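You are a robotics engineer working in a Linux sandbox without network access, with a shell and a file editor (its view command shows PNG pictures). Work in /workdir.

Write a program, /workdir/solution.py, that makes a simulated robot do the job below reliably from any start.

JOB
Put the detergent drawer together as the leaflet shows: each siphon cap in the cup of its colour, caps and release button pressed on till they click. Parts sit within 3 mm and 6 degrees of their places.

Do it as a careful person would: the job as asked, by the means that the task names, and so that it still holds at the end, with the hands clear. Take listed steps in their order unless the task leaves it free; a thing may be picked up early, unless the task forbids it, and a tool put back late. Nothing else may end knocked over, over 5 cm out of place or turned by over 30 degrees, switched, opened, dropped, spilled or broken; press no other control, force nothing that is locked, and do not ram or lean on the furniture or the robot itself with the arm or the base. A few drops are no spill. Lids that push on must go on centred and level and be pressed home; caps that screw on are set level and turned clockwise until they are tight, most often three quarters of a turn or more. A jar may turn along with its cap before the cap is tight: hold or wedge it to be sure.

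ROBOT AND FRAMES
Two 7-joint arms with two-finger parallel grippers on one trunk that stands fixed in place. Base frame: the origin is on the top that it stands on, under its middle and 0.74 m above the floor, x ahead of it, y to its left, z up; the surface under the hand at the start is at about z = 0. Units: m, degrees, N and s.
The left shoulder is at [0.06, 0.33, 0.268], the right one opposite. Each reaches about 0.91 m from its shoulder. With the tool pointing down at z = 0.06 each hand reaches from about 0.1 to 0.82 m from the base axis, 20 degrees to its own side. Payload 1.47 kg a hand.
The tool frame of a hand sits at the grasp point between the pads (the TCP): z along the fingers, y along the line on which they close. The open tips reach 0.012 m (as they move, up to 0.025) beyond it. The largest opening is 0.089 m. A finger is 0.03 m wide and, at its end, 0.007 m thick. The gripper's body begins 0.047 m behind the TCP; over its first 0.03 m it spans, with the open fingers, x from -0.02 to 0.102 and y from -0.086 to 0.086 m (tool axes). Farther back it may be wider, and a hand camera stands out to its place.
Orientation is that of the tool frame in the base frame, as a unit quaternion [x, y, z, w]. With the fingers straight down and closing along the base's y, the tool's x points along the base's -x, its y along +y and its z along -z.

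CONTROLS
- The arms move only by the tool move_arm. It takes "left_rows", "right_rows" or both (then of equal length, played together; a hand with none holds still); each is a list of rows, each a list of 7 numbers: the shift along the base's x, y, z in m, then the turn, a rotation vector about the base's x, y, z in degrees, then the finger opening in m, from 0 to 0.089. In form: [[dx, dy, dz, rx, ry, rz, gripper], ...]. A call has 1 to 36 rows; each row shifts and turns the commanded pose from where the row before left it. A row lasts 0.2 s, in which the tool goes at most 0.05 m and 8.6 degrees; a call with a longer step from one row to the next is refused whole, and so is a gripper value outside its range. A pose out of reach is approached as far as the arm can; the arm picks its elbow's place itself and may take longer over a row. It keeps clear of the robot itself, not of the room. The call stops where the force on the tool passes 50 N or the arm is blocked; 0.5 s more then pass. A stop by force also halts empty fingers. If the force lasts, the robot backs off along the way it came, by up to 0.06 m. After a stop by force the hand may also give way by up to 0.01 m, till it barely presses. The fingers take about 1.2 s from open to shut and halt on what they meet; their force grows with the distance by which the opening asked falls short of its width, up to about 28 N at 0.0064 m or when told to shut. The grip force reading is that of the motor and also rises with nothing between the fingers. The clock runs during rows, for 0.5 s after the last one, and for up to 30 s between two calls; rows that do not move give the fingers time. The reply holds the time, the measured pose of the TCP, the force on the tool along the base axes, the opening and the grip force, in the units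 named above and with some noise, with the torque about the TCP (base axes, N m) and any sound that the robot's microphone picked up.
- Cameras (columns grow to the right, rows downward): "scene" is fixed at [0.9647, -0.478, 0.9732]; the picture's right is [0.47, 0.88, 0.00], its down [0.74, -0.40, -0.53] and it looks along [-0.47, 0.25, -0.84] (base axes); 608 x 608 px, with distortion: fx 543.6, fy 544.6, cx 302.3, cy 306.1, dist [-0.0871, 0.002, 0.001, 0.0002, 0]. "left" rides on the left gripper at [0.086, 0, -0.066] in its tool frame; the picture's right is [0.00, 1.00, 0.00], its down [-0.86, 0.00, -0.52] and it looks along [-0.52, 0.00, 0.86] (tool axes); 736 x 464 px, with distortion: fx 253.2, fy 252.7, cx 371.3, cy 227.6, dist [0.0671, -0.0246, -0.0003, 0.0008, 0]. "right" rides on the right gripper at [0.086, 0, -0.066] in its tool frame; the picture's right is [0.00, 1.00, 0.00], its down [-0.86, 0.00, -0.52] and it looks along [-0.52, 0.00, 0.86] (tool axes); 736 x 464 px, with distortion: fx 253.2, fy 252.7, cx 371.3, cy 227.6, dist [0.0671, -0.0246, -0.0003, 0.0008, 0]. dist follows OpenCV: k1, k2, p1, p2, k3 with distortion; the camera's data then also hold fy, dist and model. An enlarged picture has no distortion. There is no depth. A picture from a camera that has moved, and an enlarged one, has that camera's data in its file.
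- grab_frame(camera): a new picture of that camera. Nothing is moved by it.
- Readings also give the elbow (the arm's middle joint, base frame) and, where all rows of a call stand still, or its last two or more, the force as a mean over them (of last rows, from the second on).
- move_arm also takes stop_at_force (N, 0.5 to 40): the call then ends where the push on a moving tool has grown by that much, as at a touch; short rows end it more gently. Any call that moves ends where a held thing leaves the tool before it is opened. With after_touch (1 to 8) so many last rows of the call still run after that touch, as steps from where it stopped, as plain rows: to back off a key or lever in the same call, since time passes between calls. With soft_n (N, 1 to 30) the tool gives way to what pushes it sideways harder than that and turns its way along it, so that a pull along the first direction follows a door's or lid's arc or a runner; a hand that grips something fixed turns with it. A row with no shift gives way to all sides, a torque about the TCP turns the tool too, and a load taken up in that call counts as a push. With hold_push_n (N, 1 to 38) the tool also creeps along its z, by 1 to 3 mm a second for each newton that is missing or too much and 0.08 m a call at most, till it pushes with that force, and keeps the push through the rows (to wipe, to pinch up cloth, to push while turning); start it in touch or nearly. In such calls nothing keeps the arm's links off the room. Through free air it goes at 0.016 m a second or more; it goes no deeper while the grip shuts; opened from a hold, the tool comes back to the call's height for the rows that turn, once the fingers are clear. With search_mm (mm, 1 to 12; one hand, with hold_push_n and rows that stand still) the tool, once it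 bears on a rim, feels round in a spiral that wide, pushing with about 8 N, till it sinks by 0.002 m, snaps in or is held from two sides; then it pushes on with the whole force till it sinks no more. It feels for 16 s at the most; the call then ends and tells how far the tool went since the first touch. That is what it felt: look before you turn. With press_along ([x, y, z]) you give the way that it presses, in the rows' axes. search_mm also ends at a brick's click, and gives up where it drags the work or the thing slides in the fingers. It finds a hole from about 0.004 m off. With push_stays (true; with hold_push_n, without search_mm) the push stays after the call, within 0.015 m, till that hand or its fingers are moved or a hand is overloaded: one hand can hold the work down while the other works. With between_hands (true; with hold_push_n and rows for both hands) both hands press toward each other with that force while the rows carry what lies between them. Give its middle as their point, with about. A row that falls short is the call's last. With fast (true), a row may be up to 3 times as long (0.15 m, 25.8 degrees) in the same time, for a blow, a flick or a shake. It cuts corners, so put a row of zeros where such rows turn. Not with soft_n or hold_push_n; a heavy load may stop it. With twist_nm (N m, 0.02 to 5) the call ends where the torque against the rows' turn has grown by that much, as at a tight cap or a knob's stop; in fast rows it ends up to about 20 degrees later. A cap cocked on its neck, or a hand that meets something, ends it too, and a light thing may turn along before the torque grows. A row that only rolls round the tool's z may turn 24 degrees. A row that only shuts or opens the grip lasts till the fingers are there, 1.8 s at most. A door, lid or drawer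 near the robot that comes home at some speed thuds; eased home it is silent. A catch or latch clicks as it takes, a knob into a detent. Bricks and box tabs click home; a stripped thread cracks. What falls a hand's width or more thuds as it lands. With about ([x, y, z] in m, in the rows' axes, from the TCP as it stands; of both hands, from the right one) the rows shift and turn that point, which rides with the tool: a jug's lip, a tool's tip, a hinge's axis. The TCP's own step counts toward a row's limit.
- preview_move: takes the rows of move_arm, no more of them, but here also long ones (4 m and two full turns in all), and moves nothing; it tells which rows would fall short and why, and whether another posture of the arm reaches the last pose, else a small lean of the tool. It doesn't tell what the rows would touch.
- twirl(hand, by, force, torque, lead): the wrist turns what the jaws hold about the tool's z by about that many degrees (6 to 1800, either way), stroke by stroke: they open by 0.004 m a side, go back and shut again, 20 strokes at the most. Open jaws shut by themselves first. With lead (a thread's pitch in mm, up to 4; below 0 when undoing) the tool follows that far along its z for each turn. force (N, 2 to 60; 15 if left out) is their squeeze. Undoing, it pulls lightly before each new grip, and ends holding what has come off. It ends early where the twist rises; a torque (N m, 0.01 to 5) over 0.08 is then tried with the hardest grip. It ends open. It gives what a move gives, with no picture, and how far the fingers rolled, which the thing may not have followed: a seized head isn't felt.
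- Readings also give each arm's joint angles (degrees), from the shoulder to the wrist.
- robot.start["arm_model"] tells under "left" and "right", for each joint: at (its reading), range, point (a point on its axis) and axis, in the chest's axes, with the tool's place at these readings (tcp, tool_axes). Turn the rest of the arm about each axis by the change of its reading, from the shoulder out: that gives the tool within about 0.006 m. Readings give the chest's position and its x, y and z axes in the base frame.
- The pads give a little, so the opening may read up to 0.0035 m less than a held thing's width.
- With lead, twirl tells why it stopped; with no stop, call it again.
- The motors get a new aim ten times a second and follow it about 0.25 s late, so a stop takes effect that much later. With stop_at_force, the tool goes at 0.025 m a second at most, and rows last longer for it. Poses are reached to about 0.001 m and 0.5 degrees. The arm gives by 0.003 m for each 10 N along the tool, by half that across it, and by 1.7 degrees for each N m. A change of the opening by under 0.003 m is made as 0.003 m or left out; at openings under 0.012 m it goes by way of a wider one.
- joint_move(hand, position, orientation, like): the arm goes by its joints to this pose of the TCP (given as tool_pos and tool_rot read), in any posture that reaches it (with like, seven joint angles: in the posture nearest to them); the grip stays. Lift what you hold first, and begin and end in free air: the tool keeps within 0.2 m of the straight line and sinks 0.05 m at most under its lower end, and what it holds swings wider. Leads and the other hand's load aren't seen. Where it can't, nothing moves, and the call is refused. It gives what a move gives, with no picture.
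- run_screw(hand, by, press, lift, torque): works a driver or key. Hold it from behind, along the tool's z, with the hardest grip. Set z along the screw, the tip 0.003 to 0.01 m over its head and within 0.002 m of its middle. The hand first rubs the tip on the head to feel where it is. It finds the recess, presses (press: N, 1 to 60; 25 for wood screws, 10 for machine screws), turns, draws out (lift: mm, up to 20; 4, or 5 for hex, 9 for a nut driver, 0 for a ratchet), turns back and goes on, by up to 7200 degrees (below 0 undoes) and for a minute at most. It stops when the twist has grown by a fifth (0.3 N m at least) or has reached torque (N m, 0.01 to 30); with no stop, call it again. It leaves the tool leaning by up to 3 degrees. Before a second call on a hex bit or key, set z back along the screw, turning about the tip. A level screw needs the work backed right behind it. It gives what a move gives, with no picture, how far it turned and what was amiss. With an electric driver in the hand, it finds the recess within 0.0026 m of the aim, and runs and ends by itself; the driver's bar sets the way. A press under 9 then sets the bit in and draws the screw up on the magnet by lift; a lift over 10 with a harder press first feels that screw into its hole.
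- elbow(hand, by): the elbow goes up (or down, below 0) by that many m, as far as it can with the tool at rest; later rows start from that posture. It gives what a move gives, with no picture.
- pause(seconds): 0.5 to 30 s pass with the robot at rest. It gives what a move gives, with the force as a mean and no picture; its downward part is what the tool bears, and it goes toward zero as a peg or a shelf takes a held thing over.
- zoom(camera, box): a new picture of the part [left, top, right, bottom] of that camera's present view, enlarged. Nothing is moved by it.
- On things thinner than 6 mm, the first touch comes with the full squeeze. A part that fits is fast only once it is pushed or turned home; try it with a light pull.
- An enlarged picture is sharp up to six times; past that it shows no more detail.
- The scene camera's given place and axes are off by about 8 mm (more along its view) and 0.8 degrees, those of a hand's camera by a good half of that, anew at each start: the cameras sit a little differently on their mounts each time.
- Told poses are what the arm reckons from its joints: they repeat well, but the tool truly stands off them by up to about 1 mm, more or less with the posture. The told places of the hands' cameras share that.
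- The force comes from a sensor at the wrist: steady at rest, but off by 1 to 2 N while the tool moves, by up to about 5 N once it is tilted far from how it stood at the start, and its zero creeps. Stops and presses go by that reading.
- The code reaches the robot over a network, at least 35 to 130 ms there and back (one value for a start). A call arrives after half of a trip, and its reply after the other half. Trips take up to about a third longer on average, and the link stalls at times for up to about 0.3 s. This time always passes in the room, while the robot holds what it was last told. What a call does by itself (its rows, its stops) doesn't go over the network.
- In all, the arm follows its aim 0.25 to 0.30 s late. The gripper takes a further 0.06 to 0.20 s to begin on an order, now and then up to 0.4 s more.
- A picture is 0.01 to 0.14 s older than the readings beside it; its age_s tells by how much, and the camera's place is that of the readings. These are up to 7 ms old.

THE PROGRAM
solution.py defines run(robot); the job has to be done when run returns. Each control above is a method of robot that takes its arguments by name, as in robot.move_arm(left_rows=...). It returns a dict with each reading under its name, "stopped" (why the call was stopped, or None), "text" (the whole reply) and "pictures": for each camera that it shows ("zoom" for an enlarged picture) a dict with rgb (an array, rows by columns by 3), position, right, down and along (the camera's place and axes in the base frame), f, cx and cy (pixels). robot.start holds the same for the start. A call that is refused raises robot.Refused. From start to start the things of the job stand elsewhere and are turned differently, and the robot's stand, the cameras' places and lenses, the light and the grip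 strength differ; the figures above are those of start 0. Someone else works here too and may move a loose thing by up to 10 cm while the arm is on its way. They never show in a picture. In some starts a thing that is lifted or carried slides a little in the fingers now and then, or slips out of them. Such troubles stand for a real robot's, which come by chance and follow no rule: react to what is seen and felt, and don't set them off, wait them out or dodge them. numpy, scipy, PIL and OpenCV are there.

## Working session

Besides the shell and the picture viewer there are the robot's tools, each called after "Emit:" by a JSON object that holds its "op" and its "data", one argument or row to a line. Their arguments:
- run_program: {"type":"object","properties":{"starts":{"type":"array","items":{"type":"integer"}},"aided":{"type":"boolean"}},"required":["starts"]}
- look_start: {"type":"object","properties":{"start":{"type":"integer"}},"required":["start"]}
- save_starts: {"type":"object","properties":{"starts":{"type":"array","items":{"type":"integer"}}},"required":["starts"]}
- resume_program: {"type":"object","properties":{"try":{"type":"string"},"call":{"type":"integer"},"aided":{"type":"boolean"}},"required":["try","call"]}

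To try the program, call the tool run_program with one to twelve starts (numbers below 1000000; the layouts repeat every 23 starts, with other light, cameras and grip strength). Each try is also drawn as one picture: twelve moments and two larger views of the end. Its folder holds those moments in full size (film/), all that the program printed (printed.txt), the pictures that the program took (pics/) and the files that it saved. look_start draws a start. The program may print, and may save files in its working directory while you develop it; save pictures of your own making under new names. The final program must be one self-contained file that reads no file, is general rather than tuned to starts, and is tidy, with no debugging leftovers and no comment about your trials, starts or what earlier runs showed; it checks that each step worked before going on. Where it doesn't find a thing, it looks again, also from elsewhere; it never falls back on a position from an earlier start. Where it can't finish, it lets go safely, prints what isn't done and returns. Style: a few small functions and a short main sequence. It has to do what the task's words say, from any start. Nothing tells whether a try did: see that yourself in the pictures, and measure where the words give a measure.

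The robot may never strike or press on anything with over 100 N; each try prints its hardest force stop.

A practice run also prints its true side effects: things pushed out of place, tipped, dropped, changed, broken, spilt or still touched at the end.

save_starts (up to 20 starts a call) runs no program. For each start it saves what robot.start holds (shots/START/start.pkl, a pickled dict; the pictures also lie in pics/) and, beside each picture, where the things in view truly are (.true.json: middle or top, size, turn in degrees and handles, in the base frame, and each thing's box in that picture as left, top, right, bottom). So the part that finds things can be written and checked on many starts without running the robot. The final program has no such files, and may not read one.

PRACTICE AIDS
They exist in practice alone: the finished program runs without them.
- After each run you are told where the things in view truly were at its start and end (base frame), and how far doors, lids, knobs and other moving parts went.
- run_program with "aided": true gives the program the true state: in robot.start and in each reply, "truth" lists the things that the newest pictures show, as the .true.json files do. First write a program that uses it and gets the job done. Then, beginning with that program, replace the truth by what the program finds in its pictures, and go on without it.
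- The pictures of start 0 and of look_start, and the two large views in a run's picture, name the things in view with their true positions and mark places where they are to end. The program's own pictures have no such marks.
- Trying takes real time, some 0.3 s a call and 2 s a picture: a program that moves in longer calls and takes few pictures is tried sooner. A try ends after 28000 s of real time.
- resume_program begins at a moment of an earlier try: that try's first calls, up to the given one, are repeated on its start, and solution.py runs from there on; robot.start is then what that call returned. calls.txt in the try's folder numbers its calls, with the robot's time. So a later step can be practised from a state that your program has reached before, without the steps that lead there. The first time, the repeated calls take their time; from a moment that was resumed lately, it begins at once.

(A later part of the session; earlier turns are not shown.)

Emit:
{"op": "run_program", "data": {
  "starts": [230,231,232,233,234,235,236,237,238,239,240,241],
  "aided": true
}}

```text
start 230: the program ran to its end; ended at 612 s after 399 calls; force stops 0; side effects: none; picture: runs/032_start230/film.png
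truly, at the start (base frame, m): detergent drawer middle [0.374, -0.256, 0.023], turned -160.0 degrees; drawer divider middle [0.076, -0.129, 0.036], turned 101.0 degrees; liquid flap middle [0.119, -0.121, 0.035], turned -169.0 degrees; softener cup middle [0.229, -0.048, 0.016], turned -107.0 degrees; bleach cup middle [0.269, 0.113, 0.016], turned -151.0 degrees; cup cover middle [0.686, -0.34, 0.009], turned 152.0 degrees; drawer front middle [0.659, -0.594, 0.029], turned 128.0 degrees; blue siphon cap middle [0.637, -0.44, 0.008], turned 111.0 degrees; green siphon cap middle [0.226, -0.346, 0.008], turned -61.0 degrees; release button middle [0.459, -0.484, 0.009], turned -163.0 degrees; leaflet middle [0.249, -0.566, 0.133], turned 139.0 degrees; slotted block middle [0.098, -0.125, 0.01], turned 101.0 degrees
truly, at the end (base frame, m): detergent drawer middle [0.381, -0.256, 0.023], turned -160.0 degrees; drawer divider middle [0.377, -0.257, 0.032], turned 20.0 degrees; liquid flap middle [0.33, -0.242, 0.031], turned -160.0 degrees; softener cup middle [0.433, -0.268, 0.02], turned -160.0 degrees; bleach cup middle [0.365, -0.292, 0.02], turned -160.0 degrees; cup cover middle [0.405, -0.277, 0.045], turned -160.0 degrees; drawer front middle [0.484, -0.218, 0.03], turned -160.0 degrees; blue siphon cap middle [0.456, -0.26, 0.03], turned 21.0 degrees; green siphon cap middle [0.353, -0.297, 0.03], turned -15.0 degrees; release button middle [0.317, -0.312, 0.039], turned -58.0 degrees; slotted block middle [0.098, -0.125, 0.01], turned 101.0 degrees; leaflet middle [0.249, -0.566, 0.133], turned 139.0 degrees
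[222] green cap: it has slipped out of the fingers
clock 611.6 calls 399 pics 144 cpu 119 wall 1748

start 231: the program ran to its end; ended at 917 s after 546 calls; force stops 0; side effects: none; picture: runs/032_start231/film.png
truly, at the start (base frame, m): detergent drawer middle [0.332, 0.354, 0.023], turned 135.0 degrees; drawer divider middle [0.25, 0.097, 0.036], turned -133.0 degrees; liquid flap middle [0.218, 0.127, 0.035], turned -43.0 degrees; softener cup middle [0.276, -0.012, 0.016], turned 54.0 degrees; bleach cup middle [0.407, 0.178, 0.016], turned -135.0 degrees; cup cover middle [0.467, 0.538, 0.009], turned 42.0 degrees; drawer front middle [0.539, 0.44, 0.029], turned -46.0 degrees; blue siphon cap middle [0.292, 0.221, 0.008], turned 167.0 degrees; release button middle [0.438, 0.234, 0.009], turned -33.0 degrees; leaflet middle [0.633, 0.183, 0.133], turned -132.0 degrees; slotted block middle [0.234, 0.112, 0.01], turned -133.0 degrees
truly, at the end (base frame, m): detergent drawer middle [0.334, 0.352, 0.023], turned 135.0 degrees; drawer divider middle [0.332, 0.354, 0.032], turned -45.0 degrees; liquid flap middle [0.324, 0.403, 0.031], turned -45.0 degrees; softener cup middle [0.345, 0.3, 0.02], turned 135.0 degrees; bleach cup middle [0.293, 0.35, 0.02], turned 135.0 degrees; cup cover middle [0.324, 0.321, 0.045], turned 135.0 degrees; drawer front middle [0.412, 0.274, 0.03], turned 135.0 degrees; blue siphon cap middle [0.362, 0.283, 0.03], turned -48.0 degrees; green siphon cap middle [0.284, 0.36, 0.03], turned 32.0 degrees; release button middle [0.256, 0.386, 0.039], turned -129.0 degrees; leaflet middle [0.633, 0.183, 0.133], turned -132.0 degrees; slotted block middle [0.234, 0.112, 0.01], turned -133.0 degrees
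[328] button: the fingers missed it
[345] button: the fingers missed it
[384] button: it has slipped out of the fingers
[418] button: the fingers missed it
[434] button: the fingers missed it
clock 916.4 calls 546 pics 183 cpu 220 wall 2652

start 232: the program ran to its end; ended at 591 s after 401 calls; force stops 0; side effects: none; picture: runs/032_start232/film.png
truly, at the start (base frame, m): detergent drawer middle [0.333, -0.172, 0.023], turned -54.0 degrees; drawer divider middle [0.435, -0.386, 0.036], turned -50.0 degrees; liquid flap middle [0.401, -0.414, 0.035], turned 40.0 degrees; softener cup middle [0.351, -0.506, 0.016], turned -62.0 degrees; bleach cup middle [0.287, -0.317, 0.016], turned -87.0 degrees; cup cover middle [0.104, -0.187, 0.009], turned 72.0 degrees; drawer front middle [0.185, 0.098, 0.029], turned -90.0 degrees; blue siphon cap middle [0.182, -0.331, 0.008], turned -9.0 degrees; green siphon cap middle [0.491, -0.308, 0.008], turned -89.0 degrees; release button middle [0.184, -0.061, 0.009], turned 72.0 degrees; slotted block middle [0.418, -0.4, 0.01], turned -50.0 degrees; leaflet middle [0.534, -0.026, 0.133], turned -53.0 degrees
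truly, at the end (base frame, m): detergent drawer middle [0.336, -0.171, 0.023], turned -53.0 degrees; drawer divider middle [0.338, -0.174, 0.032], turned -54.0 degrees; liquid flap middle [0.338, -0.223, 0.031], turned 127.0 degrees; softener cup middle [0.334, -0.118, 0.02], turned -53.0 degrees; bleach cup middle [0.376, -0.176, 0.02], turned -54.0 degrees; cup cover middle [0.351, -0.143, 0.045], turned -54.0 degrees; drawer front middle [0.27, -0.083, 0.03], turned -53.0 degrees; blue siphon cap middle [0.319, -0.099, 0.03], turned 84.0 degrees; green siphon cap middle [0.383, -0.187, 0.03], turned 65.0 degrees; release button middle [0.408, -0.217, 0.039], turned -62.0 degrees; leaflet middle [0.534, -0.026, 0.133], turned -53.0 degrees; slotted block middle [0.418, -0.4, 0.01], turned -50.0 degrees
[98] blue cup: it is not where it was
clock 589.8 calls 401 pics 141 cpu 100 wall 1755

start 233: the program ran to its end; ended at 584 s after 397 calls; force stops 0; side effects: none; picture: runs/032_start233/film.png
truly, at the start (base frame, m): detergent drawer middle [0.286, 0.342, 0.023], turned -102.0 degrees; drawer divider middle [0.163, -0.067, 0.036], turned -172.0 degrees; liquid flap middle [0.157, -0.023, 0.035], turned -82.0 degrees; softener cup middle [0.055, 0.177, 0.016], turned 107.0 degrees; bleach cup middle [0.344, 0.12, 0.016], turned -141.0 degrees; cup cover middle [0.39, 0.493, 0.009], turned -47.0 degrees; drawer front middle [0.574, 0.352, 0.029], turned -55.0 degrees; blue siphon cap middle [0.494, 0.383, 0.008], turned -13.0 degrees; green siphon cap middle [0.146, 0.124, 0.008], turned -178.0 degrees; release button middle [0.52, 0.449, 0.009], turned -49.0 degrees; leaflet middle [0.6, 0.158, 0.133], turned -138.0 degrees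; slotted block middle [0.16, -0.045, 0.01], turned -172.0 degrees
truly, at the end (base frame, m): detergent drawer middle [0.29, 0.338, 0.023], turned -102.0 degrees; drawer divider middle [0.29, 0.335, 0.032], turned -102.0 degrees; liquid flap middle [0.253, 0.302, 0.031], turned -102.0 degrees; softener cup middle [0.329, 0.376, 0.02], turned -102.0 degrees; bleach cup middle [0.313, 0.305, 0.02], turned -102.0 degrees; cup cover middle [0.322, 0.347, 0.045], turned -102.0 degrees; drawer front middle [0.314, 0.446, 0.03], turned -102.0 degrees; blue siphon cap middle [0.334, 0.399, 0.03], turned 90.0 degrees; green siphon cap middle [0.311, 0.292, 0.03], turned -114.0 degrees; release button middle [0.304, 0.254, 0.039], turned 125.0 degrees; leaflet middle [0.6, 0.158, 0.133], turned -138.0 degrees; cordless toothbrush middle [-0.451, -0.568, 0.143], turned -135.0 degrees
clock 583.5 calls 397 pics 141 cpu 99 wall 1705

start 234: the program ran to its end; ended at 808 s after 526 calls; force stops 0; side effects: none; picture: runs/032_start234/film.png
truly, at the start (base frame, m): detergent drawer middle [0.269, -0.5, 0.023], turned -11.0 degrees; drawer divider middle [0.654, -0.412, 0.036], turned -34.0 degrees; liquid flap middle [0.629, -0.449, 0.035], turned 56.0 degrees; softener cup middle [0.441, -0.671, 0.016], turned 180.0 degrees; bleach cup middle [0.56, -0.77, 0.016], turned 77.0 degrees; cup cover middle [0.151, -0.226, 0.009], turned -42.0 degrees; drawer front middle [0.001, -0.135, 0.029], turned -61.0 degrees; blue siphon cap middle [0.403, -0.335, 0.008], turned 76.0 degrees; green siphon cap middle [0.518, -0.373, 0.008], turned -73.0 degrees; release button middle [0.202, -0.122, 0.009], turned 136.0 degrees; leaflet middle [0.433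, -0.068, 0.133], turned -58.0 degrees; slotted block middle [0.642, -0.431, 0.01], turned -34.0 degrees
truly, at the end (base frame, m): detergent drawer middle [0.274, -0.5, 0.023], turned -12.0 degrees; drawer divider middle [0.277, -0.5, 0.032], turned -12.0 degrees; liquid flap middle [0.31, -0.538, 0.031], turned -12.0 degrees; softener cup middle [0.237, -0.462, 0.02], turned -12.0 degrees; bleach cup middle [0.307, -0.477, 0.02], turned -12.0 degrees; cup cover middle [0.266, -0.468, 0.045], turned -13.0 degrees; drawer front middle [0.166, -0.475, 0.03], turned -12.0 degrees; blue siphon cap middle [0.213, -0.456, 0.03], turned 74.0 degrees; green siphon cap middle [0.32, -0.48, 0.03], turned -69.0 degrees; release button middle [0.358, -0.486, 0.039], turned -19.0 degrees
clock 807.3 calls 526 pics 173 cpu 133 wall 2444

start 235: the program ran to its end; ended at 823 s after 489 calls; force stops 0; side effects: none; picture: runs/032_start235/film.png
truly, at the start (base frame, m): detergent drawer middle [0.323, -0.374, 0.023], turned -121.0 degrees; drawer divider middle [0.619, -0.425, 0.036], turned -50.0 degrees; liquid flap middle [0.586, -0.453, 0.035], turned 40.0 degrees; softener cup middle [0.346, -0.627, 0.016], turned -52.0 degrees; bleach cup middle [0.493, -0.605, 0.016], turned -120.0 degrees; cup cover middle [0.357, -0.15, 0.009], turned -59.0 degrees; drawer front middle [0.14, -0.09, 0.029], turned -159.0 degrees; blue siphon cap middle [0.151, -0.23, 0.008], turned 11.0 degrees; green siphon cap middle [0.493, -0.7, 0.008], turned 34.0 degrees; release button middle [0.221, -0.283, 0.009], turned -60.0 degrees; leaflet middle [0.564, -0.071, 0.133], turned -45.0 degrees; slotted block middle [0.603, -0.439, 0.01], turned -50.0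 degrees
truly, at the end (base frame, m): detergent drawer middle [0.327, -0.376, 0.023], turned -121.0 degrees; drawer divider middle [0.325, -0.379, 0.032], turned -121.0 degrees; liquid flap middle [0.279, -0.399, 0.031], turned 60.0 degrees; softener cup middle [0.375, -0.353, 0.02], turned -121.0 degrees; bleach cup middle [0.338, -0.415, 0.02], turned -121.0 degrees; cup cover middle [0.359, -0.379, 0.045], turned -121.0 degrees; drawer front middle [0.383, -0.282, 0.03], turned -120.0 degrees; blue siphon cap middle [0.387, -0.333, 0.03], turned -105.0 degrees; green siphon cap middle [0.331, -0.426, 0.03], turned -34.0 degrees; release button middle [0.313, -0.461, 0.039], turned -152.0 degrees; leaflet middle [0.564, -0.071, 0.133], turned -45.0 degrees; slotted block middle [0.602, -0.439, 0.01], turned -50.0 degrees
[177] blue cap: it has slipped out of the fingers
[389] front: it has slipped out of the fingers
clock 821.8 calls 489 pics 175 cpu 174 wall 2408

start 236: the program ran to its end; ended at 803 s after 534 calls; force stops 0; side effects: none; picture: runs/032_start236/film.png
truly, at the start (base frame, m): detergent drawer middle [0.251, 0.232, 0.023], turned -1.0 degrees; drawer divider middle [0.257, 0.039, 0.036], turned -103.0 degrees; liquid flap middle [0.214, 0.049, 0.035], turned -13.0 degrees; softener cup middle [0.122, -0.026, 0.016], turned 117.0 degrees; bleach cup middle [0.198, -0.189, 0.016], turned 34.0 degrees; cup cover middle [0.229, 0.516, 0.009], turned 99.0 degrees; drawer front middle [0.382, 0.574, 0.029], turned -59.0 degrees; blue siphon cap middle [0.314, 0.374, 0.008], turned 157.0 degrees; green siphon cap middle [0.334, 0.089, 0.008], turned -42.0 degrees; release button middle [0.082, 0.614, 0.009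], turned 150.0 degrees; leaflet middle [0.563, 0.284, 0.133], turned -77.0 degrees; slotted block middle [0.236, 0.044, 0.01], turned -103.0 degrees
truly, at the end (base frame, m): detergent drawer middle [0.253, 0.231, 0.023], turned 0.0 degrees; drawer divider middle [0.257, 0.231, 0.032], turned -180.0 degrees; liquid flap middle [0.296, 0.202, 0.031], turned 0.0 degrees; softener cup middle [0.208, 0.26, 0.02], turned 0.0 degrees; cup cover middle [0.238, 0.261, 0.045], turned 0.0 degrees; drawer front middle [0.142, 0.232, 0.03], turned 0.0 degrees; blue siphon cap middle [0.184, 0.26, 0.03], turned 17.0 degrees; green siphon cap middle [0.294, 0.261, 0.03], turned 129.0 degrees; release button middle [0.332, 0.262, 0.039], turned -33.0 degrees; slotted block middle [0.234, 0.044, 0.01], turned -103.0 degrees; leaflet middle [0.563, 0.284, 0.133], turned -77.0 degrees
[130] blue cup: it has slipped out of the fingers
clock 802.8 calls 534 pics 169 cpu 147 wall 2605

start 237: the program ran to its end; ended at 766 s after 462 calls; force stops 0; side effects: none; picture: runs/032_start237/film.png
truly, at the start (base frame, m): detergent drawer middle [0.274, 0.41, 0.023], turned 22.0 degrees; drawer divider middle [0.249, 0.085, 0.036], turned -107.0 degrees; softener cup middle [0.076, 0.137, 0.016], turned 27.0 degrees; bleach cup middle [0.377, 0.303, 0.016], turned 132.0 degrees; cup cover middle [0.51, 0.346, 0.009], turned 53.0 degrees; drawer front middle [0.523, 0.518, 0.029], turned 94.0 degrees; blue siphon cap middle [0.407, 0.188, 0.008], turned 113.0 degrees; green siphon cap middle [0.191, 0.207, 0.008], turned 101.0 degrees; release button middle [0.43, 0.391, 0.009], turned -149.0 degrees; leaflet middle [0.549, 0.098, 0.133], turned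 -136.0 degrees; slotted block middle [0.228, 0.091, 0.01], turned -107.0 degrees
truly, at the end (base frame, m): detergent drawer middle [0.277, 0.411, 0.023], turned 23.0 degrees; drawer divider middle [0.28, 0.413, 0.032], turned 23.0 degrees; liquid flap middle [0.328, 0.4, 0.031], turned 23.0 degrees; softener cup middle [0.224, 0.421, 0.02], turned 23.0 degrees; bleach cup middle [0.29, 0.45, 0.02], turned 23.0 degrees; cup cover middle [0.252, 0.433, 0.045], turned 23.0 degrees; drawer front middle [0.175, 0.369, 0.03], turned 23.0 degrees; blue siphon cap middle [0.202, 0.412, 0.03], turned -76.0 degrees; green siphon cap middle [0.302, 0.455, 0.03], turned 23.0 degrees; release button middle [0.338, 0.47, 0.039], turned -115.0 degrees; slotted block middle [0.227, 0.091, 0.01], turned -107.0 degrees; leaflet middle [0.549, 0.098, 0.133], turned -136.0 degrees
[97] blue cup: it has slipped out of the fingers
[133] blue cup: it has slipped out of the fingers
[223] blue cap: it has slipped out of the fingers
clock 765.9 calls 462 pics 154 cpu 139 wall 2228

start 238: the program ran to its end; ended at 665 s after 472 calls; force stops 0; side effects: none; picture: runs/032_start238/film.png
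truly, at the start (base frame, m): detergent drawer middle [0.225, -0.474, 0.023], turned -53.0 degrees; drawer divider middle [0.492, -0.487, 0.036], turned -53.0 degrees; liquid flap middle [0.457, -0.514, 0.035], turned 37.0 degrees; softener cup middle [0.377, -0.603, 0.016], turned 12.0 degrees; bleach cup middle [0.489, -0.692, 0.016], turned 107.0 degrees; cup cover middle [0.284, -0.274, 0.009], turned -124.0 degrees; drawer front middle [0.151, -0.159, 0.029], turned 118.0 degrees; blue siphon cap middle [0.447, -0.306, 0.008], turned 32.0 degrees; green siphon cap middle [0.404, -0.374, 0.008], turned 111.0 degrees; release button middle [0.375, -0.309, 0.009], turned -155.0 degrees; leaflet middle [0.54, -0.117, 0.133], turned -52.0 degrees
truly, at the end (base frame, m): detergent drawer middle [0.232, -0.479, 0.023], turned -54.0 degrees; drawer divider middle [0.234, -0.482, 0.032], turned -54.0 degrees; liquid flap middle [0.234, -0.531, 0.031], turned -54.0 degrees; softener cup middle [0.229, -0.426, 0.02], turned -54.0 degrees; bleach cup middle [0.272, -0.484, 0.02], turned -54.0 degrees; cup cover middle [0.248, -0.45, 0.045], turned -54.0 degrees; drawer front middle [0.167, -0.39, 0.03], turned -54.0 degrees; blue siphon cap middle [0.215, -0.406, 0.03], turned 84.0 degrees; green siphon cap middle [0.28, -0.494, 0.03], turned 39.0 degrees; release button middle [0.304, -0.525, 0.039], turned -65.0 degrees; slotted block middle [0.474, -0.501, 0.01], turned -54.0 degrees; leaflet middle [0.54, -0.117, 0.133], turned -52.0 degrees
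clock 664.9 calls 472 pics 152 cpu 95 wall 2014

start 239: the program ran to its end; ended at 591 s after 390 calls; force stops 0; side effects: none; picture: runs/032_start239/film.png
truly, at the start (base frame, m): detergent drawer middle [0.332, -0.294, 0.023], turned -43.0 degrees; drawer divider middle [0.637, -0.346, 0.036], turned -45.0 degrees; liquid flap middle [0.606, -0.377, 0.035], turned 45.0 degrees; softener cup middle [0.481, -0.438, 0.016], turned -12.0 degrees; bleach cup middle [0.258, -0.417, 0.016], turned -69.0 degrees; cup cover middle [0.132, -0.193, 0.009], turned -35.0 degrees; drawer front middle [0.155, 0.048, 0.029], turned 53.0 degrees; blue siphon cap middle [0.459, -0.247, 0.008], turned -135.0 degrees; green siphon cap middle [0.342, -0.603, 0.008], turned 89.0 degrees; release button middle [0.201, -0.055, 0.009], turned 42.0 degrees; leaflet middle [0.489, -0.019, 0.133], turned -47.0 degrees; slotted block middle [0.621, -0.361, 0.01], turned -45.0 degrees
truly, at the end (base frame, m): detergent drawer middle [0.334, -0.293, 0.023], turned -43.0 degrees; drawer divider middle [0.336, -0.295, 0.032], turned -43.0 degrees; liquid flap middle [0.346, -0.344, 0.031], turned 137.0 degrees; softener cup middle [0.322, -0.241, 0.02], turned -44.0 degrees; bleach cup middle [0.374, -0.291, 0.02], turned -43.0 degrees; cup cover middle [0.344, -0.262, 0.045], turned -44.0 degrees; drawer front middle [0.254, -0.218, 0.03], turned -43.0 degrees; blue siphon cap middle [0.304, -0.225, 0.03], turned -98.0 degrees; green siphon cap middle [0.384, -0.3, 0.03], turned 14.0 degrees; release button middle [0.413, -0.325, 0.039], turned -55.0 degrees; leaflet middle [0.489, -0.019, 0.133], turned -47.0 degrees; slotted block middle [0.621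, -0.361, 0.01], turned -45.0 degrees
clock 589.8 calls 390 pics 142 cpu 103 wall 1698

start 240: the program ran to its end; ended at 1517 s after 918 calls; force stops 0; side effects: drawer body on the floor; drawer divider on the floor; drawer flap on the floor; drawer softener on the floor; drawer softener siphon on the floor; drawer bleach on the floor; picture: runs/032_start240/film.png
truly, at the start (base frame, m): detergent drawer middle [0.361, -0.361, 0.023], turned 138.0 degrees; drawer divider middle [0.554, -0.51, 0.036], turned -44.0 degrees; liquid flap middle [0.523, -0.542, 0.035], turned 46.0 degrees; softener cup middle [0.23, -0.446, 0.016], turned -73.0 degrees; bleach cup middle [0.555, -0.668, 0.016], turned -127.0 degrees; cup cover middle [0.188, -0.15, 0.009], turned 48.0 degrees; drawer front middle [0.052, -0.07, 0.029], turned -44.0 degrees; blue siphon cap middle [0.507, -0.39, 0.008], turned 50.0 degrees; green siphon cap middle [0.291, -0.535, 0.008], turned -38.0 degrees; release button middle [0.333, -0.163, 0.009], turned -163.0 degrees; leaflet middle [0.549, -0.142, 0.133], turned -35.0 degrees
truly, at the end (base frame, m): detergent drawer middle [-0.793, -0.606, -0.717], turned -130.0 degrees; drawer divider middle [-0.795, -0.609, -0.708], turned 50.0 degrees; liquid flap middle [-0.846, -0.623, -0.699], turned -138.0 degrees; bleach cup middle [-0.329, -0.638, -0.724], turned -102.0 degrees; drawer front middle [-0.526, -0.557, -0.73], turned -65.0 degrees; blue siphon cap middle [0.393, -0.775, -0.713], turned -174.0 degrees; green siphon cap middle [-0.332, -0.65, -0.714], turned 21.0 degrees; release button middle [-0.82, -0.687, -0.701], turned 30.0 degrees; leaflet middle [0.579, 0.017, 0.133], turned -44.0 degrees
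[141] green cup: it is not where it was
[480] front: the drawer is not where it was
[523] front: not found: drawer
[557] front: not found: drawer
[597] front: not found: drawer
[619] front: not found: drawer
[649] front: not found: drawer
[682] front: not found: drawer
[918] the front could not be fitted; not done: front
clock 1516.5 calls 918 pics 390 cpu 337 wall 4824

start 241: the program ran to its end; ended at 514 s after 381 calls; force stops 0; side effects: none; picture: runs/032_start241/film.png
truly, at the start (base frame, m): detergent drawer middle [0.327, -0.242, 0.023], turned 43.0 degrees; drawer divider middle [0.613, -0.423, 0.036], turned -16.0 degrees; liquid flap middle [0.601, -0.465, 0.035], turned 74.0 degrees; softener cup middle [0.428, -0.376, 0.016], turned -7.0 degrees; bleach cup middle [0.304, -0.566, 0.016], turned 17.0 degrees; cup cover middle [0.075, -0.149, 0.009], turned -138.0 degrees; drawer front middle [0.218, -0.096, 0.029], turned -126.0 degrees; blue siphon cap middle [0.322, -0.094, 0.008], turned 127.0 degrees; green siphon cap middle [0.61, -0.611, 0.008], turned -94.0 degrees; release button middle [0.168, -0.346, 0.009], turned 32.0 degrees; leaflet middle [0.551, -0.07, 0.133], turned -51.0 degrees; slotted block middle [0.607, -0.444, 0.01], turned -16.0 degrees
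truly, at the end (base frame, m): detergent drawer middle [0.328, -0.242, 0.023], turned 42.0 degrees; drawer divider middle [0.331, -0.24, 0.032], turned 42.0 degrees; liquid flap middle [0.38, -0.235, 0.031], turned 43.0 degrees; softener cup middle [0.276, -0.251, 0.02], turned 42.0 degrees; bleach cup middle [0.329, -0.202, 0.02], turned 42.0 degrees; cup cover middle [0.298, -0.23, 0.045], turned 42.0 degrees; drawer front middle [0.218, -0.096, 0.029], turned -126.0 degrees; blue siphon cap middle [0.258, -0.267, 0.03], turned 62.0 degrees; green siphon cap middle [0.338, -0.193, 0.03], turned 88.0 degrees; release button middle [0.168, -0.346, 0.009], turned 32.0 degrees
[306] button: out of reach
[311] button: out of reach
[316] button: out of reach
[321] button: out of reach
[326] button: out of reach
[331] button: out of reach
[336] button: out of reach
[341] button: out of reach
[381] the button could not be fitted; not done: button, front
clock 513.9 calls 381 pics 107 cpu 123 wall 1405
```

```bash
cd /workdir; W=200 tmp/lg 032_start240 452 484
```

```text
[452 702 2032] fit front q0.80 e282 c[49.2 -70.3 28.9] yaw-44.1 z[-0.0, -0.0, 1.0] d[0.2 0. 0.1] r[0.2 -0.2 0.] ERR[-2.8 -0.3 -0.1] yaw-44.0 tilt0
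[452 702 2032] fit front q0.80 e287 c[49.2 -70.3 28.9] yaw-44.1 z[-0.0, -0.0, 1.0] d[0.1 0. 0.1] r[0.1 -0.1 0.] ERR[-2.8 -0.3 -0.1] yaw-44.0 tilt0
[453 704 2035] mv r n6 d[-0.2 0.3 -23.5] r[0.3 -0.2 -0.2] o20.0 saf=5 -> p [7. -116.6 68.3] F [-0.2 0.2 0.] w20.5 g0.1 
[454 705 2039] mv r n1 d[0. 0. 0.] o0.0 -> p [7. -116.6 68.3] F [-0.2 0.2 0.2] w11.5 g28.3 
[455 707 2046] mv r n7 d[0. 0. 90.2] o0.0 -> p [7.3 -116.6 159.] F [-0.2 0.2 -0.8] w11.5 g27.7 
[456 707 2047] fit front q0.90 e126 c[49.5 -70.5 119.8] yaw-44.2 z[-0.02, -0.04, 1.0] d[-0.5 0.4 -0.3] r[1.7 -1.2 0.3] ERR[-2.5 -0.5 -0.2] yaw-44.0 tilt0
[456 707 2047] fit front q0.89 e128 c[49.9 -70.1 118.3] yaw-44.2 z[-0.01, -0.02, 1.0] d[-0.1 0.8 2.2] r[0.8 -0.3 0.3] ERR[-2.1 -0.1 -1.7] yaw-44.0 tilt0
[456 707 2047] fit front q0.91 e137 c[50. -69.9 118.9] yaw-44.2 z[-0.04, -0.05, 1.0] d[0.1 1. -1.2] r[2.6 -2. 0.2] ERR[-2. 0.1 -1.1] yaw-44.0 tilt0
[456 707 2047] fit front q0.91 e130 c[49.9 -70. 118.2] yaw-44.1 z[-0.01, -0.02, 1.0] d[-0.1 0.9 -1.8] r[0.9 -0.2 0.3] ERR[-2.1 0. -1.8] yaw-44.0 tilt0
[456 707 2047] grasp w 12.0 cost 3.1 onward 1.1 lean 0.0
[456 707 2047] INSERT front
[457 709 2054] joint_move r dq0.5 q[35 -30 12 149 13 59 -101] -> p [259.2 -78.9 198.3] F [-0.3 0.1 -0.9] w11.5 g27.7 
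[458 711 2059] joint_move r dq6.5 q[0 -3 -8 131 2 51 -58] -> p [489.7 -387.5 166.3] F [-0.3 0.3 -0.7] w11.5 g27.8 
[458 711 2060] LINE_UP front [0. 0. 50.]
[459 711 2062] fit drawer q0.77 e1461 c[364.3 -361.1 22.1] yaw138.8 z[0.01, 0.0, 1.0] d[1.7 0.5 0.3] r[-0.2 0. -0.2] ERR[-2.7 -0.1 -0.9] yaw139.0 tilt0
[459 711 2062] fit drawer q0.77 e1474 c[364.4 -361.1 22.2] yaw138.8 z[0.01, 0.0, 1.0] d[1.9 0.5 0.3] r[-0.2 0. -0.2] ERR[-2.6 -0.1 -0.8] yaw139.0 tilt0
[460 711 2065] fit front q0.92 e148 c[445.6 -434. 124.4] yaw138.7 z[0.01, 0.0, 1.0] d[-0.3 0.1 -0.3] r[-0.1 0.6 -0.3] ERR[-2.4 0. -0.6] yaw139.0 tilt2
[460 711 2065] fit front q0.93 e169 c[445.4 -434.3 123.1] yaw138.8 z[-0.0, -0.02, 1.0] d[-0.5 -0.2 2.4] r[1.1 -0.5 -0.2] ERR[-2.6 -0.3 -1.9] yaw139.0 tilt2
[460 711 2065] fit front q0.91 e150 c[445.3 -434.2 124.] yaw138.7 z[0.02, 0.01, 1.0] d[-0.5 -0.1 -0.7] r[-0.4 0.9 -0.3] ERR[-2.7 -0.2 -1.] yaw139.0 tilt2
[460 711 2065] fit front q0.93 e157 c[445.3 -434.4 122.9] yaw138.9 z[-0.0, -0.02, 1.0] d[-0.5 -0.4 -1.7] r[1. -0.5 -0.1] ERR[-2.7 -0.4 -2.1] yaw139.0 tilt2
[461 713 2070] mv r n3 d[2.1 1.7 -46.4] r[-1.3 0.6 -0.] o0.0 -> p [491.5 -384.5 120.1] F [-0.2 0. -0.4] w11.5 g27.9 
[462 713 2071] fit drawer q0.75 e1195 c[364.8 -361.2 22.4] yaw138.8 z[0.0, 0.0, 1.0] d[0.5 -0.1 0.3] r[-0. -0.1 -0.] ERR[-2.2 -0.2 -0.6] yaw139.0 tilt0
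[462 713 2071] fit drawer q0.74 e1168 c[364.8 -361.2 22.4] yaw138.8 z[0.01, 0.0, 1.0] d[0.5 -0.1 0.3] ERR[-2.2 -0.2 -0.6] yaw139.0 tilt0
[463 713 2074] fit front q0.88 e139 c[446.7 -432.8 76.9] yaw138.8 z[-0.02, -0.03, 1.0] d[0.3 0.3 -0.2] r[1.7 -1.5 0.] ERR[-2.3 0.2 -2.1] yaw139.0 tilt1
[463 713 2074] fit front q0.89 e154 c[446.6 -433. 76.4] yaw138.8 z[-0.02, -0.03, 1.0] d[0.1 0.1 3.2] r[1.8 -1.6 0.1] ERR[-2.4 -0. -2.6] yaw139.0 tilt1
[463 713 2074] fit front q0.88 e137 c[446.8 -432.8 76.4] yaw138.9 z[-0.04, -0.05, 1.0] d[0.3 0.3 -0.8] r[2.6 -2.3 0.1] ERR[-2.2 0.2 -2.6] yaw139.0 tilt1
[463 713 2074] fit front q0.88 e137 c[446.8 -432.8 76.3] yaw138.9 z[-0.04, -0.05, 1.0] d[0.3 0.3 -0.8] r[2.6 -2.4 0.1] ERR[-2.2 0.2 -2.7] yaw139.0 tilt1
[464 714 2077] mv r n1 d[1.8 0.5 -1.] r[-1.9 1.5 -0.] o0.0 -> p [493.2 -384.7 119.] F [-0.3 0.2 -0.8] w11.5 g28.2 
[465 714 2079] fit drawer q0.76 e1247 c[364.9 -361.1 22.4] yaw138.8 z[0.0, 0.0, 1.0] d[0.2 0.1 0.] r[-0. -0.1 0.] ERR[-2.1 -0.1 -0.6] yaw139.0 tilt0
[465 714 2079] fit drawer q0.77 e1260 c[365. -361.1 22.4] yaw138.8 z[0.0, 0.0, 1.0] d[0.2 0.1 0.] r[-0. -0.1 0.] ERR[-2. -0.1 -0.6] yaw139.0 tilt0
[466 714 2081] fit front q0.83 e126 c[447. -433.9 79.5] yaw138.0 z[0.03, -0.0, 1.0] d[-0.7 0.1 -0.] r[0.2 1.6 -0.6] ERR[-3. 0.1 -1.5] yaw139.0 tilt1
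[466 714 2081] fit front q0.92 e151 c[447.7 -434. 79.1] yaw138.7 z[-0.01, -0.01, 1.0] d[0. 0.1 3.6] r[0.8 -0.7 -0.] ERR[-2.3 0. -1.9] yaw139.0 tilt1
[466 714 2082] fit front q0.94 e156 c[447.8 -433.8 79.3] yaw138.7 z[-0.01, -0.02, 1.0] d[0.2 0.2 -0.2] r[1.1 -0.9 -0.] ERR[-2.2 0.2 -1.7] yaw139.0 tilt1
[466 714 2082] fit front q0.79 e111 c[446.6 -434.2 80.3] yaw138.0 z[0.08, 0.05, 1.0] d[-1. -0.2 0.8] r[-2.9 4.2 -0.7] ERR[-3.4 -0.2 -0.7] yaw139.0 tilt1
[467 716 2085] mv r n1 d[0.3 1.1 -1.4] r[-0.7 0.5 0.1] o0.0 -> p [494.1 -383.1 117.6] F [-0.3 0.1 -0.7] w11.5 g28.0 
[467 716 2085] LOWER
[468 718 2094] mv r n20 d[0. 0. -23.5] o0.0 saf=2.5 -> p [494.2 -383.6 109.6] F [-0.5 0.2 0.4] w11.5 g28.0 stopped in row 9 (right hand): force by as much as was asked; the commanded pose now lies on 
[469 721 2108] mv r n12 d[0. 0. 0.] o0.0 hold_push_n=2.5 press_along=[0, 0, -1] -> p [493.6 -383.1 100.5] F [-0.8 -0.5 -0.6] w11.5 g28.0 
[470 722 2111] mv r n1 d[0. 0. 1.5] o0.0 -> p [493.7 -383. 102.5] F [-0.4 0. -0.7] w11.5 g27.4 
[471 726 2128] mv r n27 d[0. 0. -31.9] o0.0 saf=2.5 -> p [493.9 -383.2 82.3] F [-0.7 0. -0.5] w11.5 g28.0 stopped in row 20 (right hand): force by as much as was asked; the commanded pose now lies on 
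[472 729 2143] mv r n12 d[0. 0. 0.] o0.0 hold_push_n=2.5 press_along=[0, 0, -1] -> p [493.1 -383.6 79.4] F [-0.9 -0.1 1.3] w11.5 g27.7 
[473 730 2147] mv r n1 d[0. 0. 1.5] o0.0 -> p [493.8 -382.9 79.5] F [-0.4 -0.1 -1.9] w11.5 g27.9 
[474 731 2154] mv r n8 d[0. 0. -8.9] o0.0 saf=2.5 -> p [494.2 -382.7 79.5] F [-0.9 -0.3 0.1] w11.5 g27.8 stopped in row 4 (right hand): force by as much as was asked; the commanded pose now lies on th
[475 734 2171] mv r n12 d[0. 0. 0.] o0.0 hold_push_n=2.5 press_along=[0, 0, -1] -> p [493.4 -384.2 78.8] F [-0.9 -1. 2.6] w11.5 g28.2 
[476 735 2175] mv r n1 d[0. 0. 1.5] o0.0 -> p [493.3 -382.8 78.9] F [-0.3 -0.6 -2.1] w11.5 g28.0 
[477 736 2181] mv r n7 d[0. 0. -8.3] o0.0 saf=2.5 -> p [494.2 -383. 78.7] F [-0.8 -0.2 -0.2] w11.5 g28.3 stopped in row 3 (right hand): force by as much as was asked; the commanded pose now lies on th
[478 736 2183] fit front q0.88 e134 c[448.2 -432.9 39.7] yaw138.6 z[0.0, -0.0, 1.0] d[0.1 -0.3 -0.1] ERR[-2.8 0.1 -2.3] yaw139.0 tilt2
[478 736 2183] fit front q0.88 e136 c[448.2 -432.9 39.4] yaw138.6 z[0.0, -0.0, 1.0] d[0. -0.4 3.7] r[0.2 -0.1 0.] ERR[-2.8 0.1 -2.6] yaw139.0 tilt2
[478 736 2183] fit front q0.81 e90 c[445.4 -435.5 36.1] yaw138.0 z[0.08, 0.05, 1.0] d[-2.8 -3. -3.6] r[-2.7 4.5 -0.5] ERR[-5.6 -2.5 -5.9] yaw139.0 tilt2
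[478 736 2183] fit front q0.88 e134 c[448.1 -433. 39.5] yaw138.6 z[0.01, 0.0, 1.0] d[-0. -0.5 -0.2] r[-0.1 0.1 0.] ERR[-2.9 0. -2.5] yaw139.0 tilt2
[479 738 2192] mv r n5 d[0. 0. 38.8] o0.0 -> p [494.2 -383.5 118.3] F [-0.4 -0.1 -4.2] w11.5 g28.8 
[479 738 2192] LINE_UP front [1.3 1.5 50.]
[480 738 2194] fit drawer q0.10 e-1862 c[364.4 -361.8 22.6] yaw139.1 z[0.0, 0.0, 1.0] d[-0.5 -0.7 0.2] r[-0. 0. 0.3] ERR[-4.6 0.2 -32.4] yaw139.0 tilt4
[480 738 2194] fit drawer q0.11 e-1817 c[364.1 -361.2 22.4] yaw136.4 z[0.0, 0.0, 1.0] d[-0.8 -0.1 0.] r[-0. 0. -2.3] ERR[-4.9 0.8 -32.6] yaw139.0 tilt4
[480 738 2194] PRINT front: the drawer is not where it was
[480 738 2194] RECOVER
[481 740 2206] mv r n4 d[0. 0. 46.] o0.0 -> p [494.3 -383.3 163.9] F [-0.1 0.1 -4.3] w11.5 g27.7 
[481 740 2206] IDENTIFY ['drawer'] [364.9 -361.1 18.]
[482 740 2208] rec drawer q0.21 e-1059 c[287.7 -396.9 23.1] yaw-45.0 z[-0.0, -0.0, 1.0] ERR[-81.3 -34.9 -76.9] yaw139.0 tilt4
[482 740 2208] fit drawer q0.09 e-2080 c[363.6 -361.9 23.] yaw138.4 z[0.0, 0.0, 1.0] d[-1.3 -0.8 0.5] r[0. -0. -0.4] ERR[-5.4 0.1 -77.] yaw139.0 tilt4
[482 740 2208] fit drawer q0.10 e-2030 c[365.4 -366. 22.4] yaw145.1 z[0.0, 0.0, 1.0] d[0.5 -5. -0.] r[0. -0. 6.3] ERR[-3.6 -4. -77.6] yaw139.0 tilt4
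[482 740 2208] IDENTIFY ['drawer'] [352.3 -346.1 18.]
[483 740 2215] rec drawer q0.20 e-1078 c[248.7 -357.6 23.1] yaw-45.2 z[0.0, -0.0, 1.0] ERR[-120.3 4.4 -76.9] yaw139.0 tilt4
[483 740 2215] fit drawer q0.08 e-2099 c[363.6 -361.9 22.8] yaw138.4 z[0.0, 0.0, 1.0] d[-1.4 -0.8 0.4] r[0. -0. -0.4] ERR[-5.4 0.1 -77.2] yaw139.0 tilt4
[483 740 2215] fit drawer q0.20 e-1338 c[351.8 -374. 22.6] yaw136.3 z[0.0, 0.0, 1.0] d[-13.2 -12.9 0.2] r[0.1 0. -2.5] ERR[-17.2 -12. -77.4] yaw139.0 tilt4
[483 740 2215] FACE [199.4 -174. 18.] 260
[484 745 2241] joint_move r dq9.5 q[40 -47 -2 145 0 76 -81] -> p [271.7 -161.3 294.4] F [4.6 5.6 -1.2] w12.9 g27.7 the right upper arm leant on something, up to 49 N / hardest press of base, trunk or 
[484 745 2241] FACE [374.8 -439.1 18.] 260
```

View /workdir/runs/032_start240/film.png

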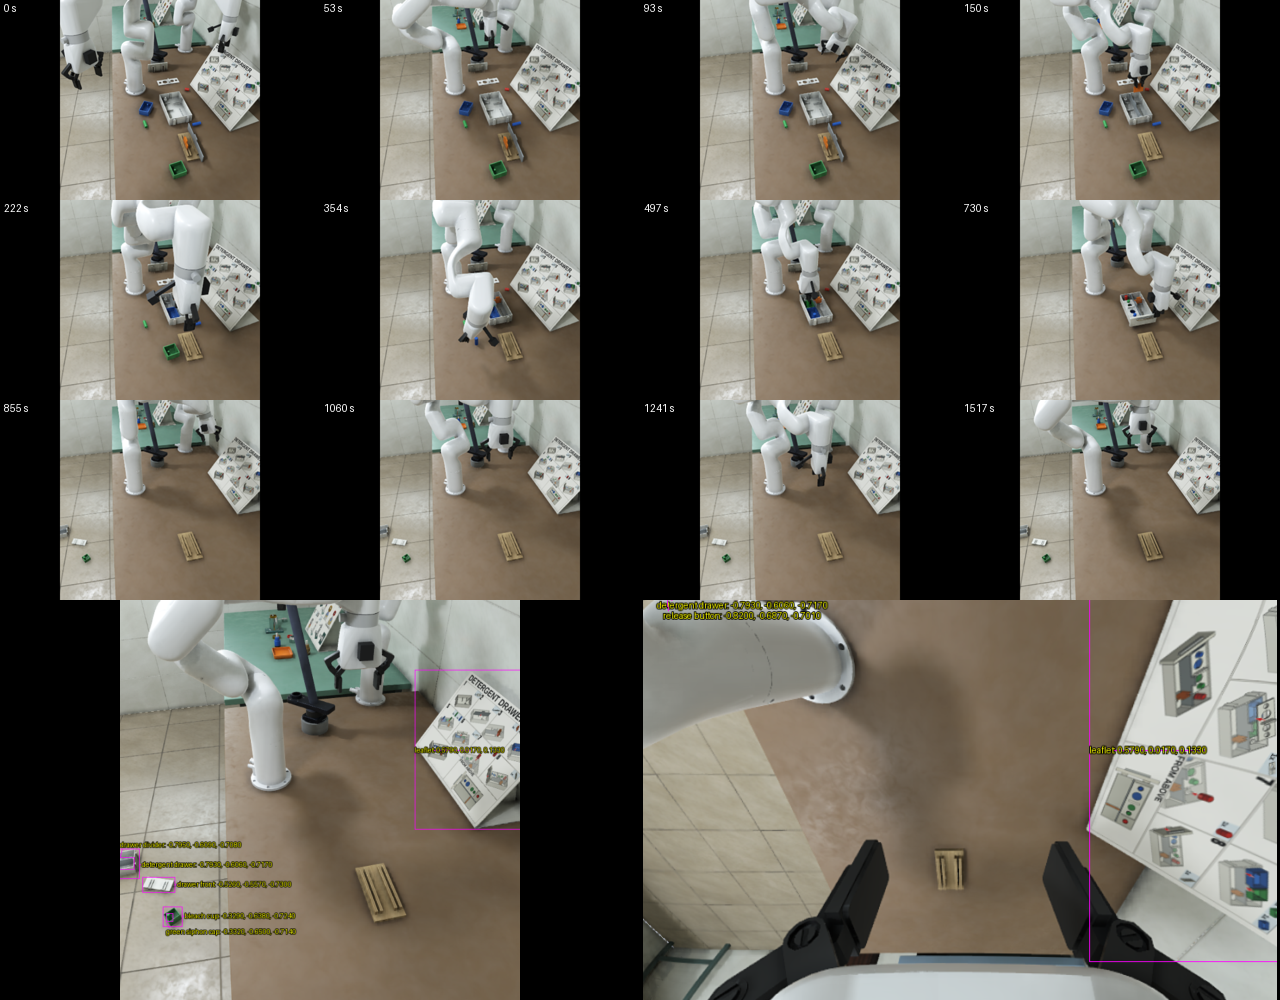

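```bash
cd /workdir; W=260 tmp/lg 032_start241 296 316 | grep -v " fit "; echo; W=170 tmp/lg 032_start231 316 346
```

```text
[296 442 1219] joint_move r dq1.3 q[-35 -53 56 162 14 88 111] -> p [187.8 -341.5 144.] F [-0.1 1.2 0.1] w88.7 g0.0 
[297 442 1219] joint_move REFUSED it found no way there; nothing moved [-46. -53. 65. 161. 18. 91. 132.]
[298 442 1220] joint_move REFUSED it found no way there; nothing moved [-40. -53. 61. 161. 16. 89. 121.]
[299 442 1220] joint_move REFUSED it found no way there; nothing moved [-37. -53. 58. 162. 15. 88. 116.]
[300 442 1220] joint_move REFUSED it found no way there; nothing moved [-36. -53. 57. 162. 15. 88. 114.]
[301 443 1222] mv r n1 d[-4.4 0. -0.8] r[-1.7 -0.4 -2.9] o89.0 -> p [184.3 -341.5 144.4] F [-0.1 1.1 0.2] w88.7 g0.1 
[302 443 1222] joint_move REFUSED it found no way there; nothing moved [-46. -53. 65. 161. 18. 91. 132.]
[303 443 1222] joint_move REFUSED it found no way there; nothing moved [-40. -53. 61. 161. 16. 89. 122.]
[304 443 1222] joint_move REFUSED it found no way there; nothing moved [-38. -53. 59. 162. 16. 89. 118.]
[305 443 1222] joint_move REFUSED it found no way there; nothing moved [-37. -53. 58. 162. 15. 89. 115.]
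[306 444 1224] mv r n1 d[-3.4 0.3 -1.3] r[-1.5 -0.4 -2.5] o89.0 -> p [184.3 -341.6 144.4] F [0. 1.2 0.1] w88.7 g0.0 right hand out of reach, approached as far as the arm can: row 1 (row 1: the arm would meet the robot's body; short by 0.004 m and 3.0 degrees)
[306 444 1224] PRINT button: out of reach
[306 444 1224] RECOVER
[306 444 1224] PICK_UP
[306 444 1224] APPROACH
[307 444 1232] joint_move REFUSED it found no way there; nothing moved [-41. -46. 60. 161. 14. 89. 137.]
[308 444 1233] joint_move REFUSED it found no way there; nothing moved [-38. -50. 58. 161. 14. 89. 125.]
[309 444 1233] joint_move REFUSED it found no way there; nothing moved [-37. -51. 57. 162. 15. 88. 119.]
[310 444 1233] joint_move REFUSED it found no way there; nothing moved [-36. -52. 57. 162. 15. 88. 116.]
[311 448 1234] mv r n1 d[-3.7 0.2 -1.4] r[-1.5 -0.4 -2.5] o89.0 -> p [184.3 -341.6 144.4] F [-0.2 1.1 0.1] w88.7 g0.1 right hand out of reach, approached as far as the arm can: row 1 (row 1: the arm would meet the robot's body; short by 0.004 m and 3.0 degrees
[311 448 1234] PRINT button: out of reach
[311 448 1234] RECOVER
[311 448 1234] PICK_UP
[311 448 1234] APPROACH
[312 448 1244] joint_move REFUSED it found no way there; nothing moved [-41. -46. 60. 161. 14. 89. 137.]
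[313 448 1244] joint_move REFUSED it found no way there; nothing moved [-38. -50. 58. 161. 14. 89. 125.]
[314 448 1244] joint_move REFUSED it found no way there; nothing moved [-37. -51. 57. 162. 15. 88. 119.]
[315 448 1244] joint_move REFUSED it found no way there; nothing moved [-36. -52. 57. 162. 15. 88. 116.]
[316 453 1246] mv r n1 d[-3.7 0.2 -1.4] r[-1.5 -0.4 -2.5] o89.0 -> p [184.3 -341.6 144.4] F [0. 1.1 0.1] w88.7 g0.0 right hand out of reach, approached as far as the arm can: row 1 (row 1: the arm would meet the robot's body; short by 0.004 m and 3.0 degrees)
[316 453 1246] PRINT button: out of reach
[316 453 1246] RECOVER
[316 453 1246] PICK_UP
[316 453 1246] APPROACH

[316 475 1348] mv l n1 d[1.1 1.2 -9.3] r[-0. 0.1 -0.2] o0.0 saf=8 -> p [351. 22.9 34.9] F [-0.4 0.3 -0.3] w18.1 g27.8 
[317 477 1353] mv l n7 d[0. 0. -6.] o0.0 saf=2 -> p [351.3 22.9 31.9] F [-0.4 0.5 0.6] w18.1 g27.9 stopped in row 7 (left hand): force by as much as was asked; the comman
[318 478 1356] mv l n1 d[0. 0. 0.] o26.1 -> p [351.3 22.9 31.8] F [-0.4 0.4 0.2] w26.0 g0.0 
[319 480 1359] mv l n7 d[0. 0. 87.8] o26.1 -> p [350.6 24. 119.4] F [0.1 0.5 -0.6] w26.0 g0.1 
[320 482 1362] mv l n1 d[0. 0. 0.] o89.0 -> p [350.2 23.2 119.4] F [-0.5 0.8 -0.6] w88.7 g0.1 
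[320 482 1362] PICK_UP
[320 482 1362] APPROACH
[321 487 1374] joint_move l dq6.1 q[25 -5 15 144 39 41 -84] -> p [332.4 25.9 124.4] F [-0.9 0.3 -0.2] w88.7 g0.1 
[322 489 1376] joint_move l dq3.2 q[33 -11 0 153 77 37 -122] -> p [350.9 39.1 139.] F [-1.5 0.4 0.2] w88.7 g0.0 
[322 489 1377] LOOK button
[322 489 1377] IDENTIFY ['button'] [350. 25. 9.]
[323 489 1378] rec button q0.88 e89 c[352.9 24.5 9.5] yaw92.5 z[0.01, 1.0, -0.0] ERR[-0.1 0.5 0.5] yaw0.0 tilt90
[323 489 1379] fit button q0.88 e89 c[352.9 24.5 9.7] yaw89.8 z[0.01, 1.0, -0.0] d[2.9 -0.5 0.7] r[-0.3 0. -0.3] ERR[-0.1 0.5 0.7] yaw0.0 tilt90
[323 489 1379] fit button q0.88 e89 c[352.9 24.5 9.5] yaw89.5 z[0.01, 1.0, -0.0] d[2.9 -0.5 0.5] r[-0.1 0. -0.4] ERR[-0.1 0.5 0.5] yaw0.0 tilt90
[325 491 1383] mv l n8 d[2.3 3.3 -78.8] r[-0.5 0. -0.6] o26.0 -> p [354.3 43. 61.1] F [-0.8 0.6 0.5] w26.0 g0.0 
[326 491 1384] fit button q1.00 e103 c[352. 24.1 9.2] yaw-90.0 z[0.01, 1.0, -0.0] d[-0.8 -0.4 -0.6] r[0.1 -0. -0.1] ERR[-1. 0.1 0.2] yaw0.0 tilt90
[327 493 1388] mv l n6 d[-1. -0.3 -22.9] r[0.3 -0.1 0.2] o26.0 saf=5 -> p [352.2 41.8 38.3] F [-1.3 0.5 0.5] w26.0 g0.1 
[328 495 1391] mv l n1 d[0. 0. 0.] o0.0 -> p [352.2 42.2 38.3] F [-1.3 1. 1.] w0.0 g22.6 
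[328 495 1391] PRINT button: the fingers missed it
[328 495 1391] RECOVER
[329 496 1394] mv l n1 d[0. 0. 0.] o8.0 -> p [352.2 42.2 38.3] F [-1.6 0.7 0.2] w8.0 g0.1 
[330 498 1398] mv l n7 d[0. 0. 86.] o8.0 -> p [352.1 42. 124.2] F [-1.3 -0.1 -0.3] w8.0 g0.0 
[331 500 1402] mv l n1 d[0. 0. 0.] o89.0 -> p [352.2 41.9 124.4] F [-1.7 0.6 0.] w88.7 g0.0 
[331 500 1402] RUMMAGE button [352. 24.1 18.]
[331 500 1402] FACE [352. 24.1 18.] 126.6 -90.8
[332 502 1406] joint_move l dq7.1 q[32 -6 7 143 40 44 -85] -> p [327.9 20.3 134.8] F [-0.5 0.5 -0.4] w88.7 g0.0 
[333 504 1409] joint_move l dq14.3 q[32 -3 14 134 1 49 -45] LIKE[46. -2. -0. 134. -0. 48. -44.] -> p [353.3 25. 150.1] F [-0.2 0.9 -0.4] w88.7 g0.1 
[334 504 1411] FACE [352. 24.1 18.] 126.6 29.2
[335 508 1418] joint_move l dq18.5 q[28 -2 18 133 1 49 91] LIKE[46. -2. -0. 134. 0. 48. 91.] -> p [353.2 20.3 149.] F [-0.2 0.7 -0.8] w88.7 g0.0 
[336 508 1419] FACE [352. 24.1 18.] 126.6 149.2
[337 511 1423] joint_move l dq1.8 q[27 -14 9 150 32 35 146] -> p [354.7 68.3 141.2] F [-1. 0.7 -0.4] w88.7 g0.0 
[338 511 1441] UNEARTH [120, 121, 122] cpu13 button q0.94 e336 c[351.7 17.4 8.7] yaw-61.6 z[0.0, 1.0, 0.01] ERR[-0.3 1.4 -0.3] yaw0.0 tilt90
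[338 511 1441] PICK_UP
[338 511 1441] APPROACH
[339 531 1473] joint_move l dq1.8 q[37 -10 -4 152 76 37 59] -> p [350.3 37.5 138.] F [-1.8 0.6 0.4] w88.7 g0.0 
[339 531 1473] LOOK button
[339 531 1473] IDENTIFY ['button'] [351.7 17.4 8.7]
[340 531 1475] fit button q0.96 e131 c[352.2 17.6 8.8] yaw-59.0 z[0.0, 1.0, 0.0] d[0.5 0.2 0.1] ERR[0.2 1.6 -0.2] yaw0.0 tilt90
[340 531 1475] fit button q0.96 e131 c[352.2 17.6 8.8] yaw-59.3 z[0.0, 1.0, 0.0] d[0.5 0.2 0.1] ERR[0.2 1.6 -0.2] yaw0.0 tilt90
[342 534 1479] mv l n9 d[2.4 1.8 -82.2] r[-0.3 -0.2 -0.1] o26.0 -> p [352.9 39. 56.8] F [-1.9 0.9 0.2] w26.0 g0.1 
[343 534 1481] fit button q0.85 e89 c[351.9 17.9 8.7] yaw159.5 z[0.0, 1.0, 0.0] d[-0.3 0.4 -0.1] r[-0.2 -0. 0.1] ERR[-0.1 1.9 -0.3] yaw0.0 tilt90
[343 534 1481] fit button q0.85 e89 c[351.9 18.1 8.7] yaw130.9 z[0.0, 1.0, 0.0] d[-0.3 0.5 -0.1] r[-0.1 -0. 0.1] ERR[-0.1 2.1 -0.3] yaw0.0 tilt90
[344 536 1483] mv l n6 d[-0.6 0.1 -23.4] r[0. 0.1 -0.] o26.0 saf=5 -> p [352.7 38.8 33.2] F [-1.5 0.6 0.1] w26.0 g0.1 
[345 537 1486] mv l n1 d[0. 0. 0.] o0.0 -> p [352.6 38.8 33.] F [-1.6 0.4 -0.1] w0.0 g22.5 stopped in row 1 (left hand): the held thing left the tool
[345 537 1486] PRINT button: the fingers missed it
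[345 537 1486] RECOVER
[346 538 1489] mv l n1 d[0. 0. 0.] o8.0 -> p [352.6 38.8 33.] F [-1.6 0.5 0.] w8.0 g0.0 
```

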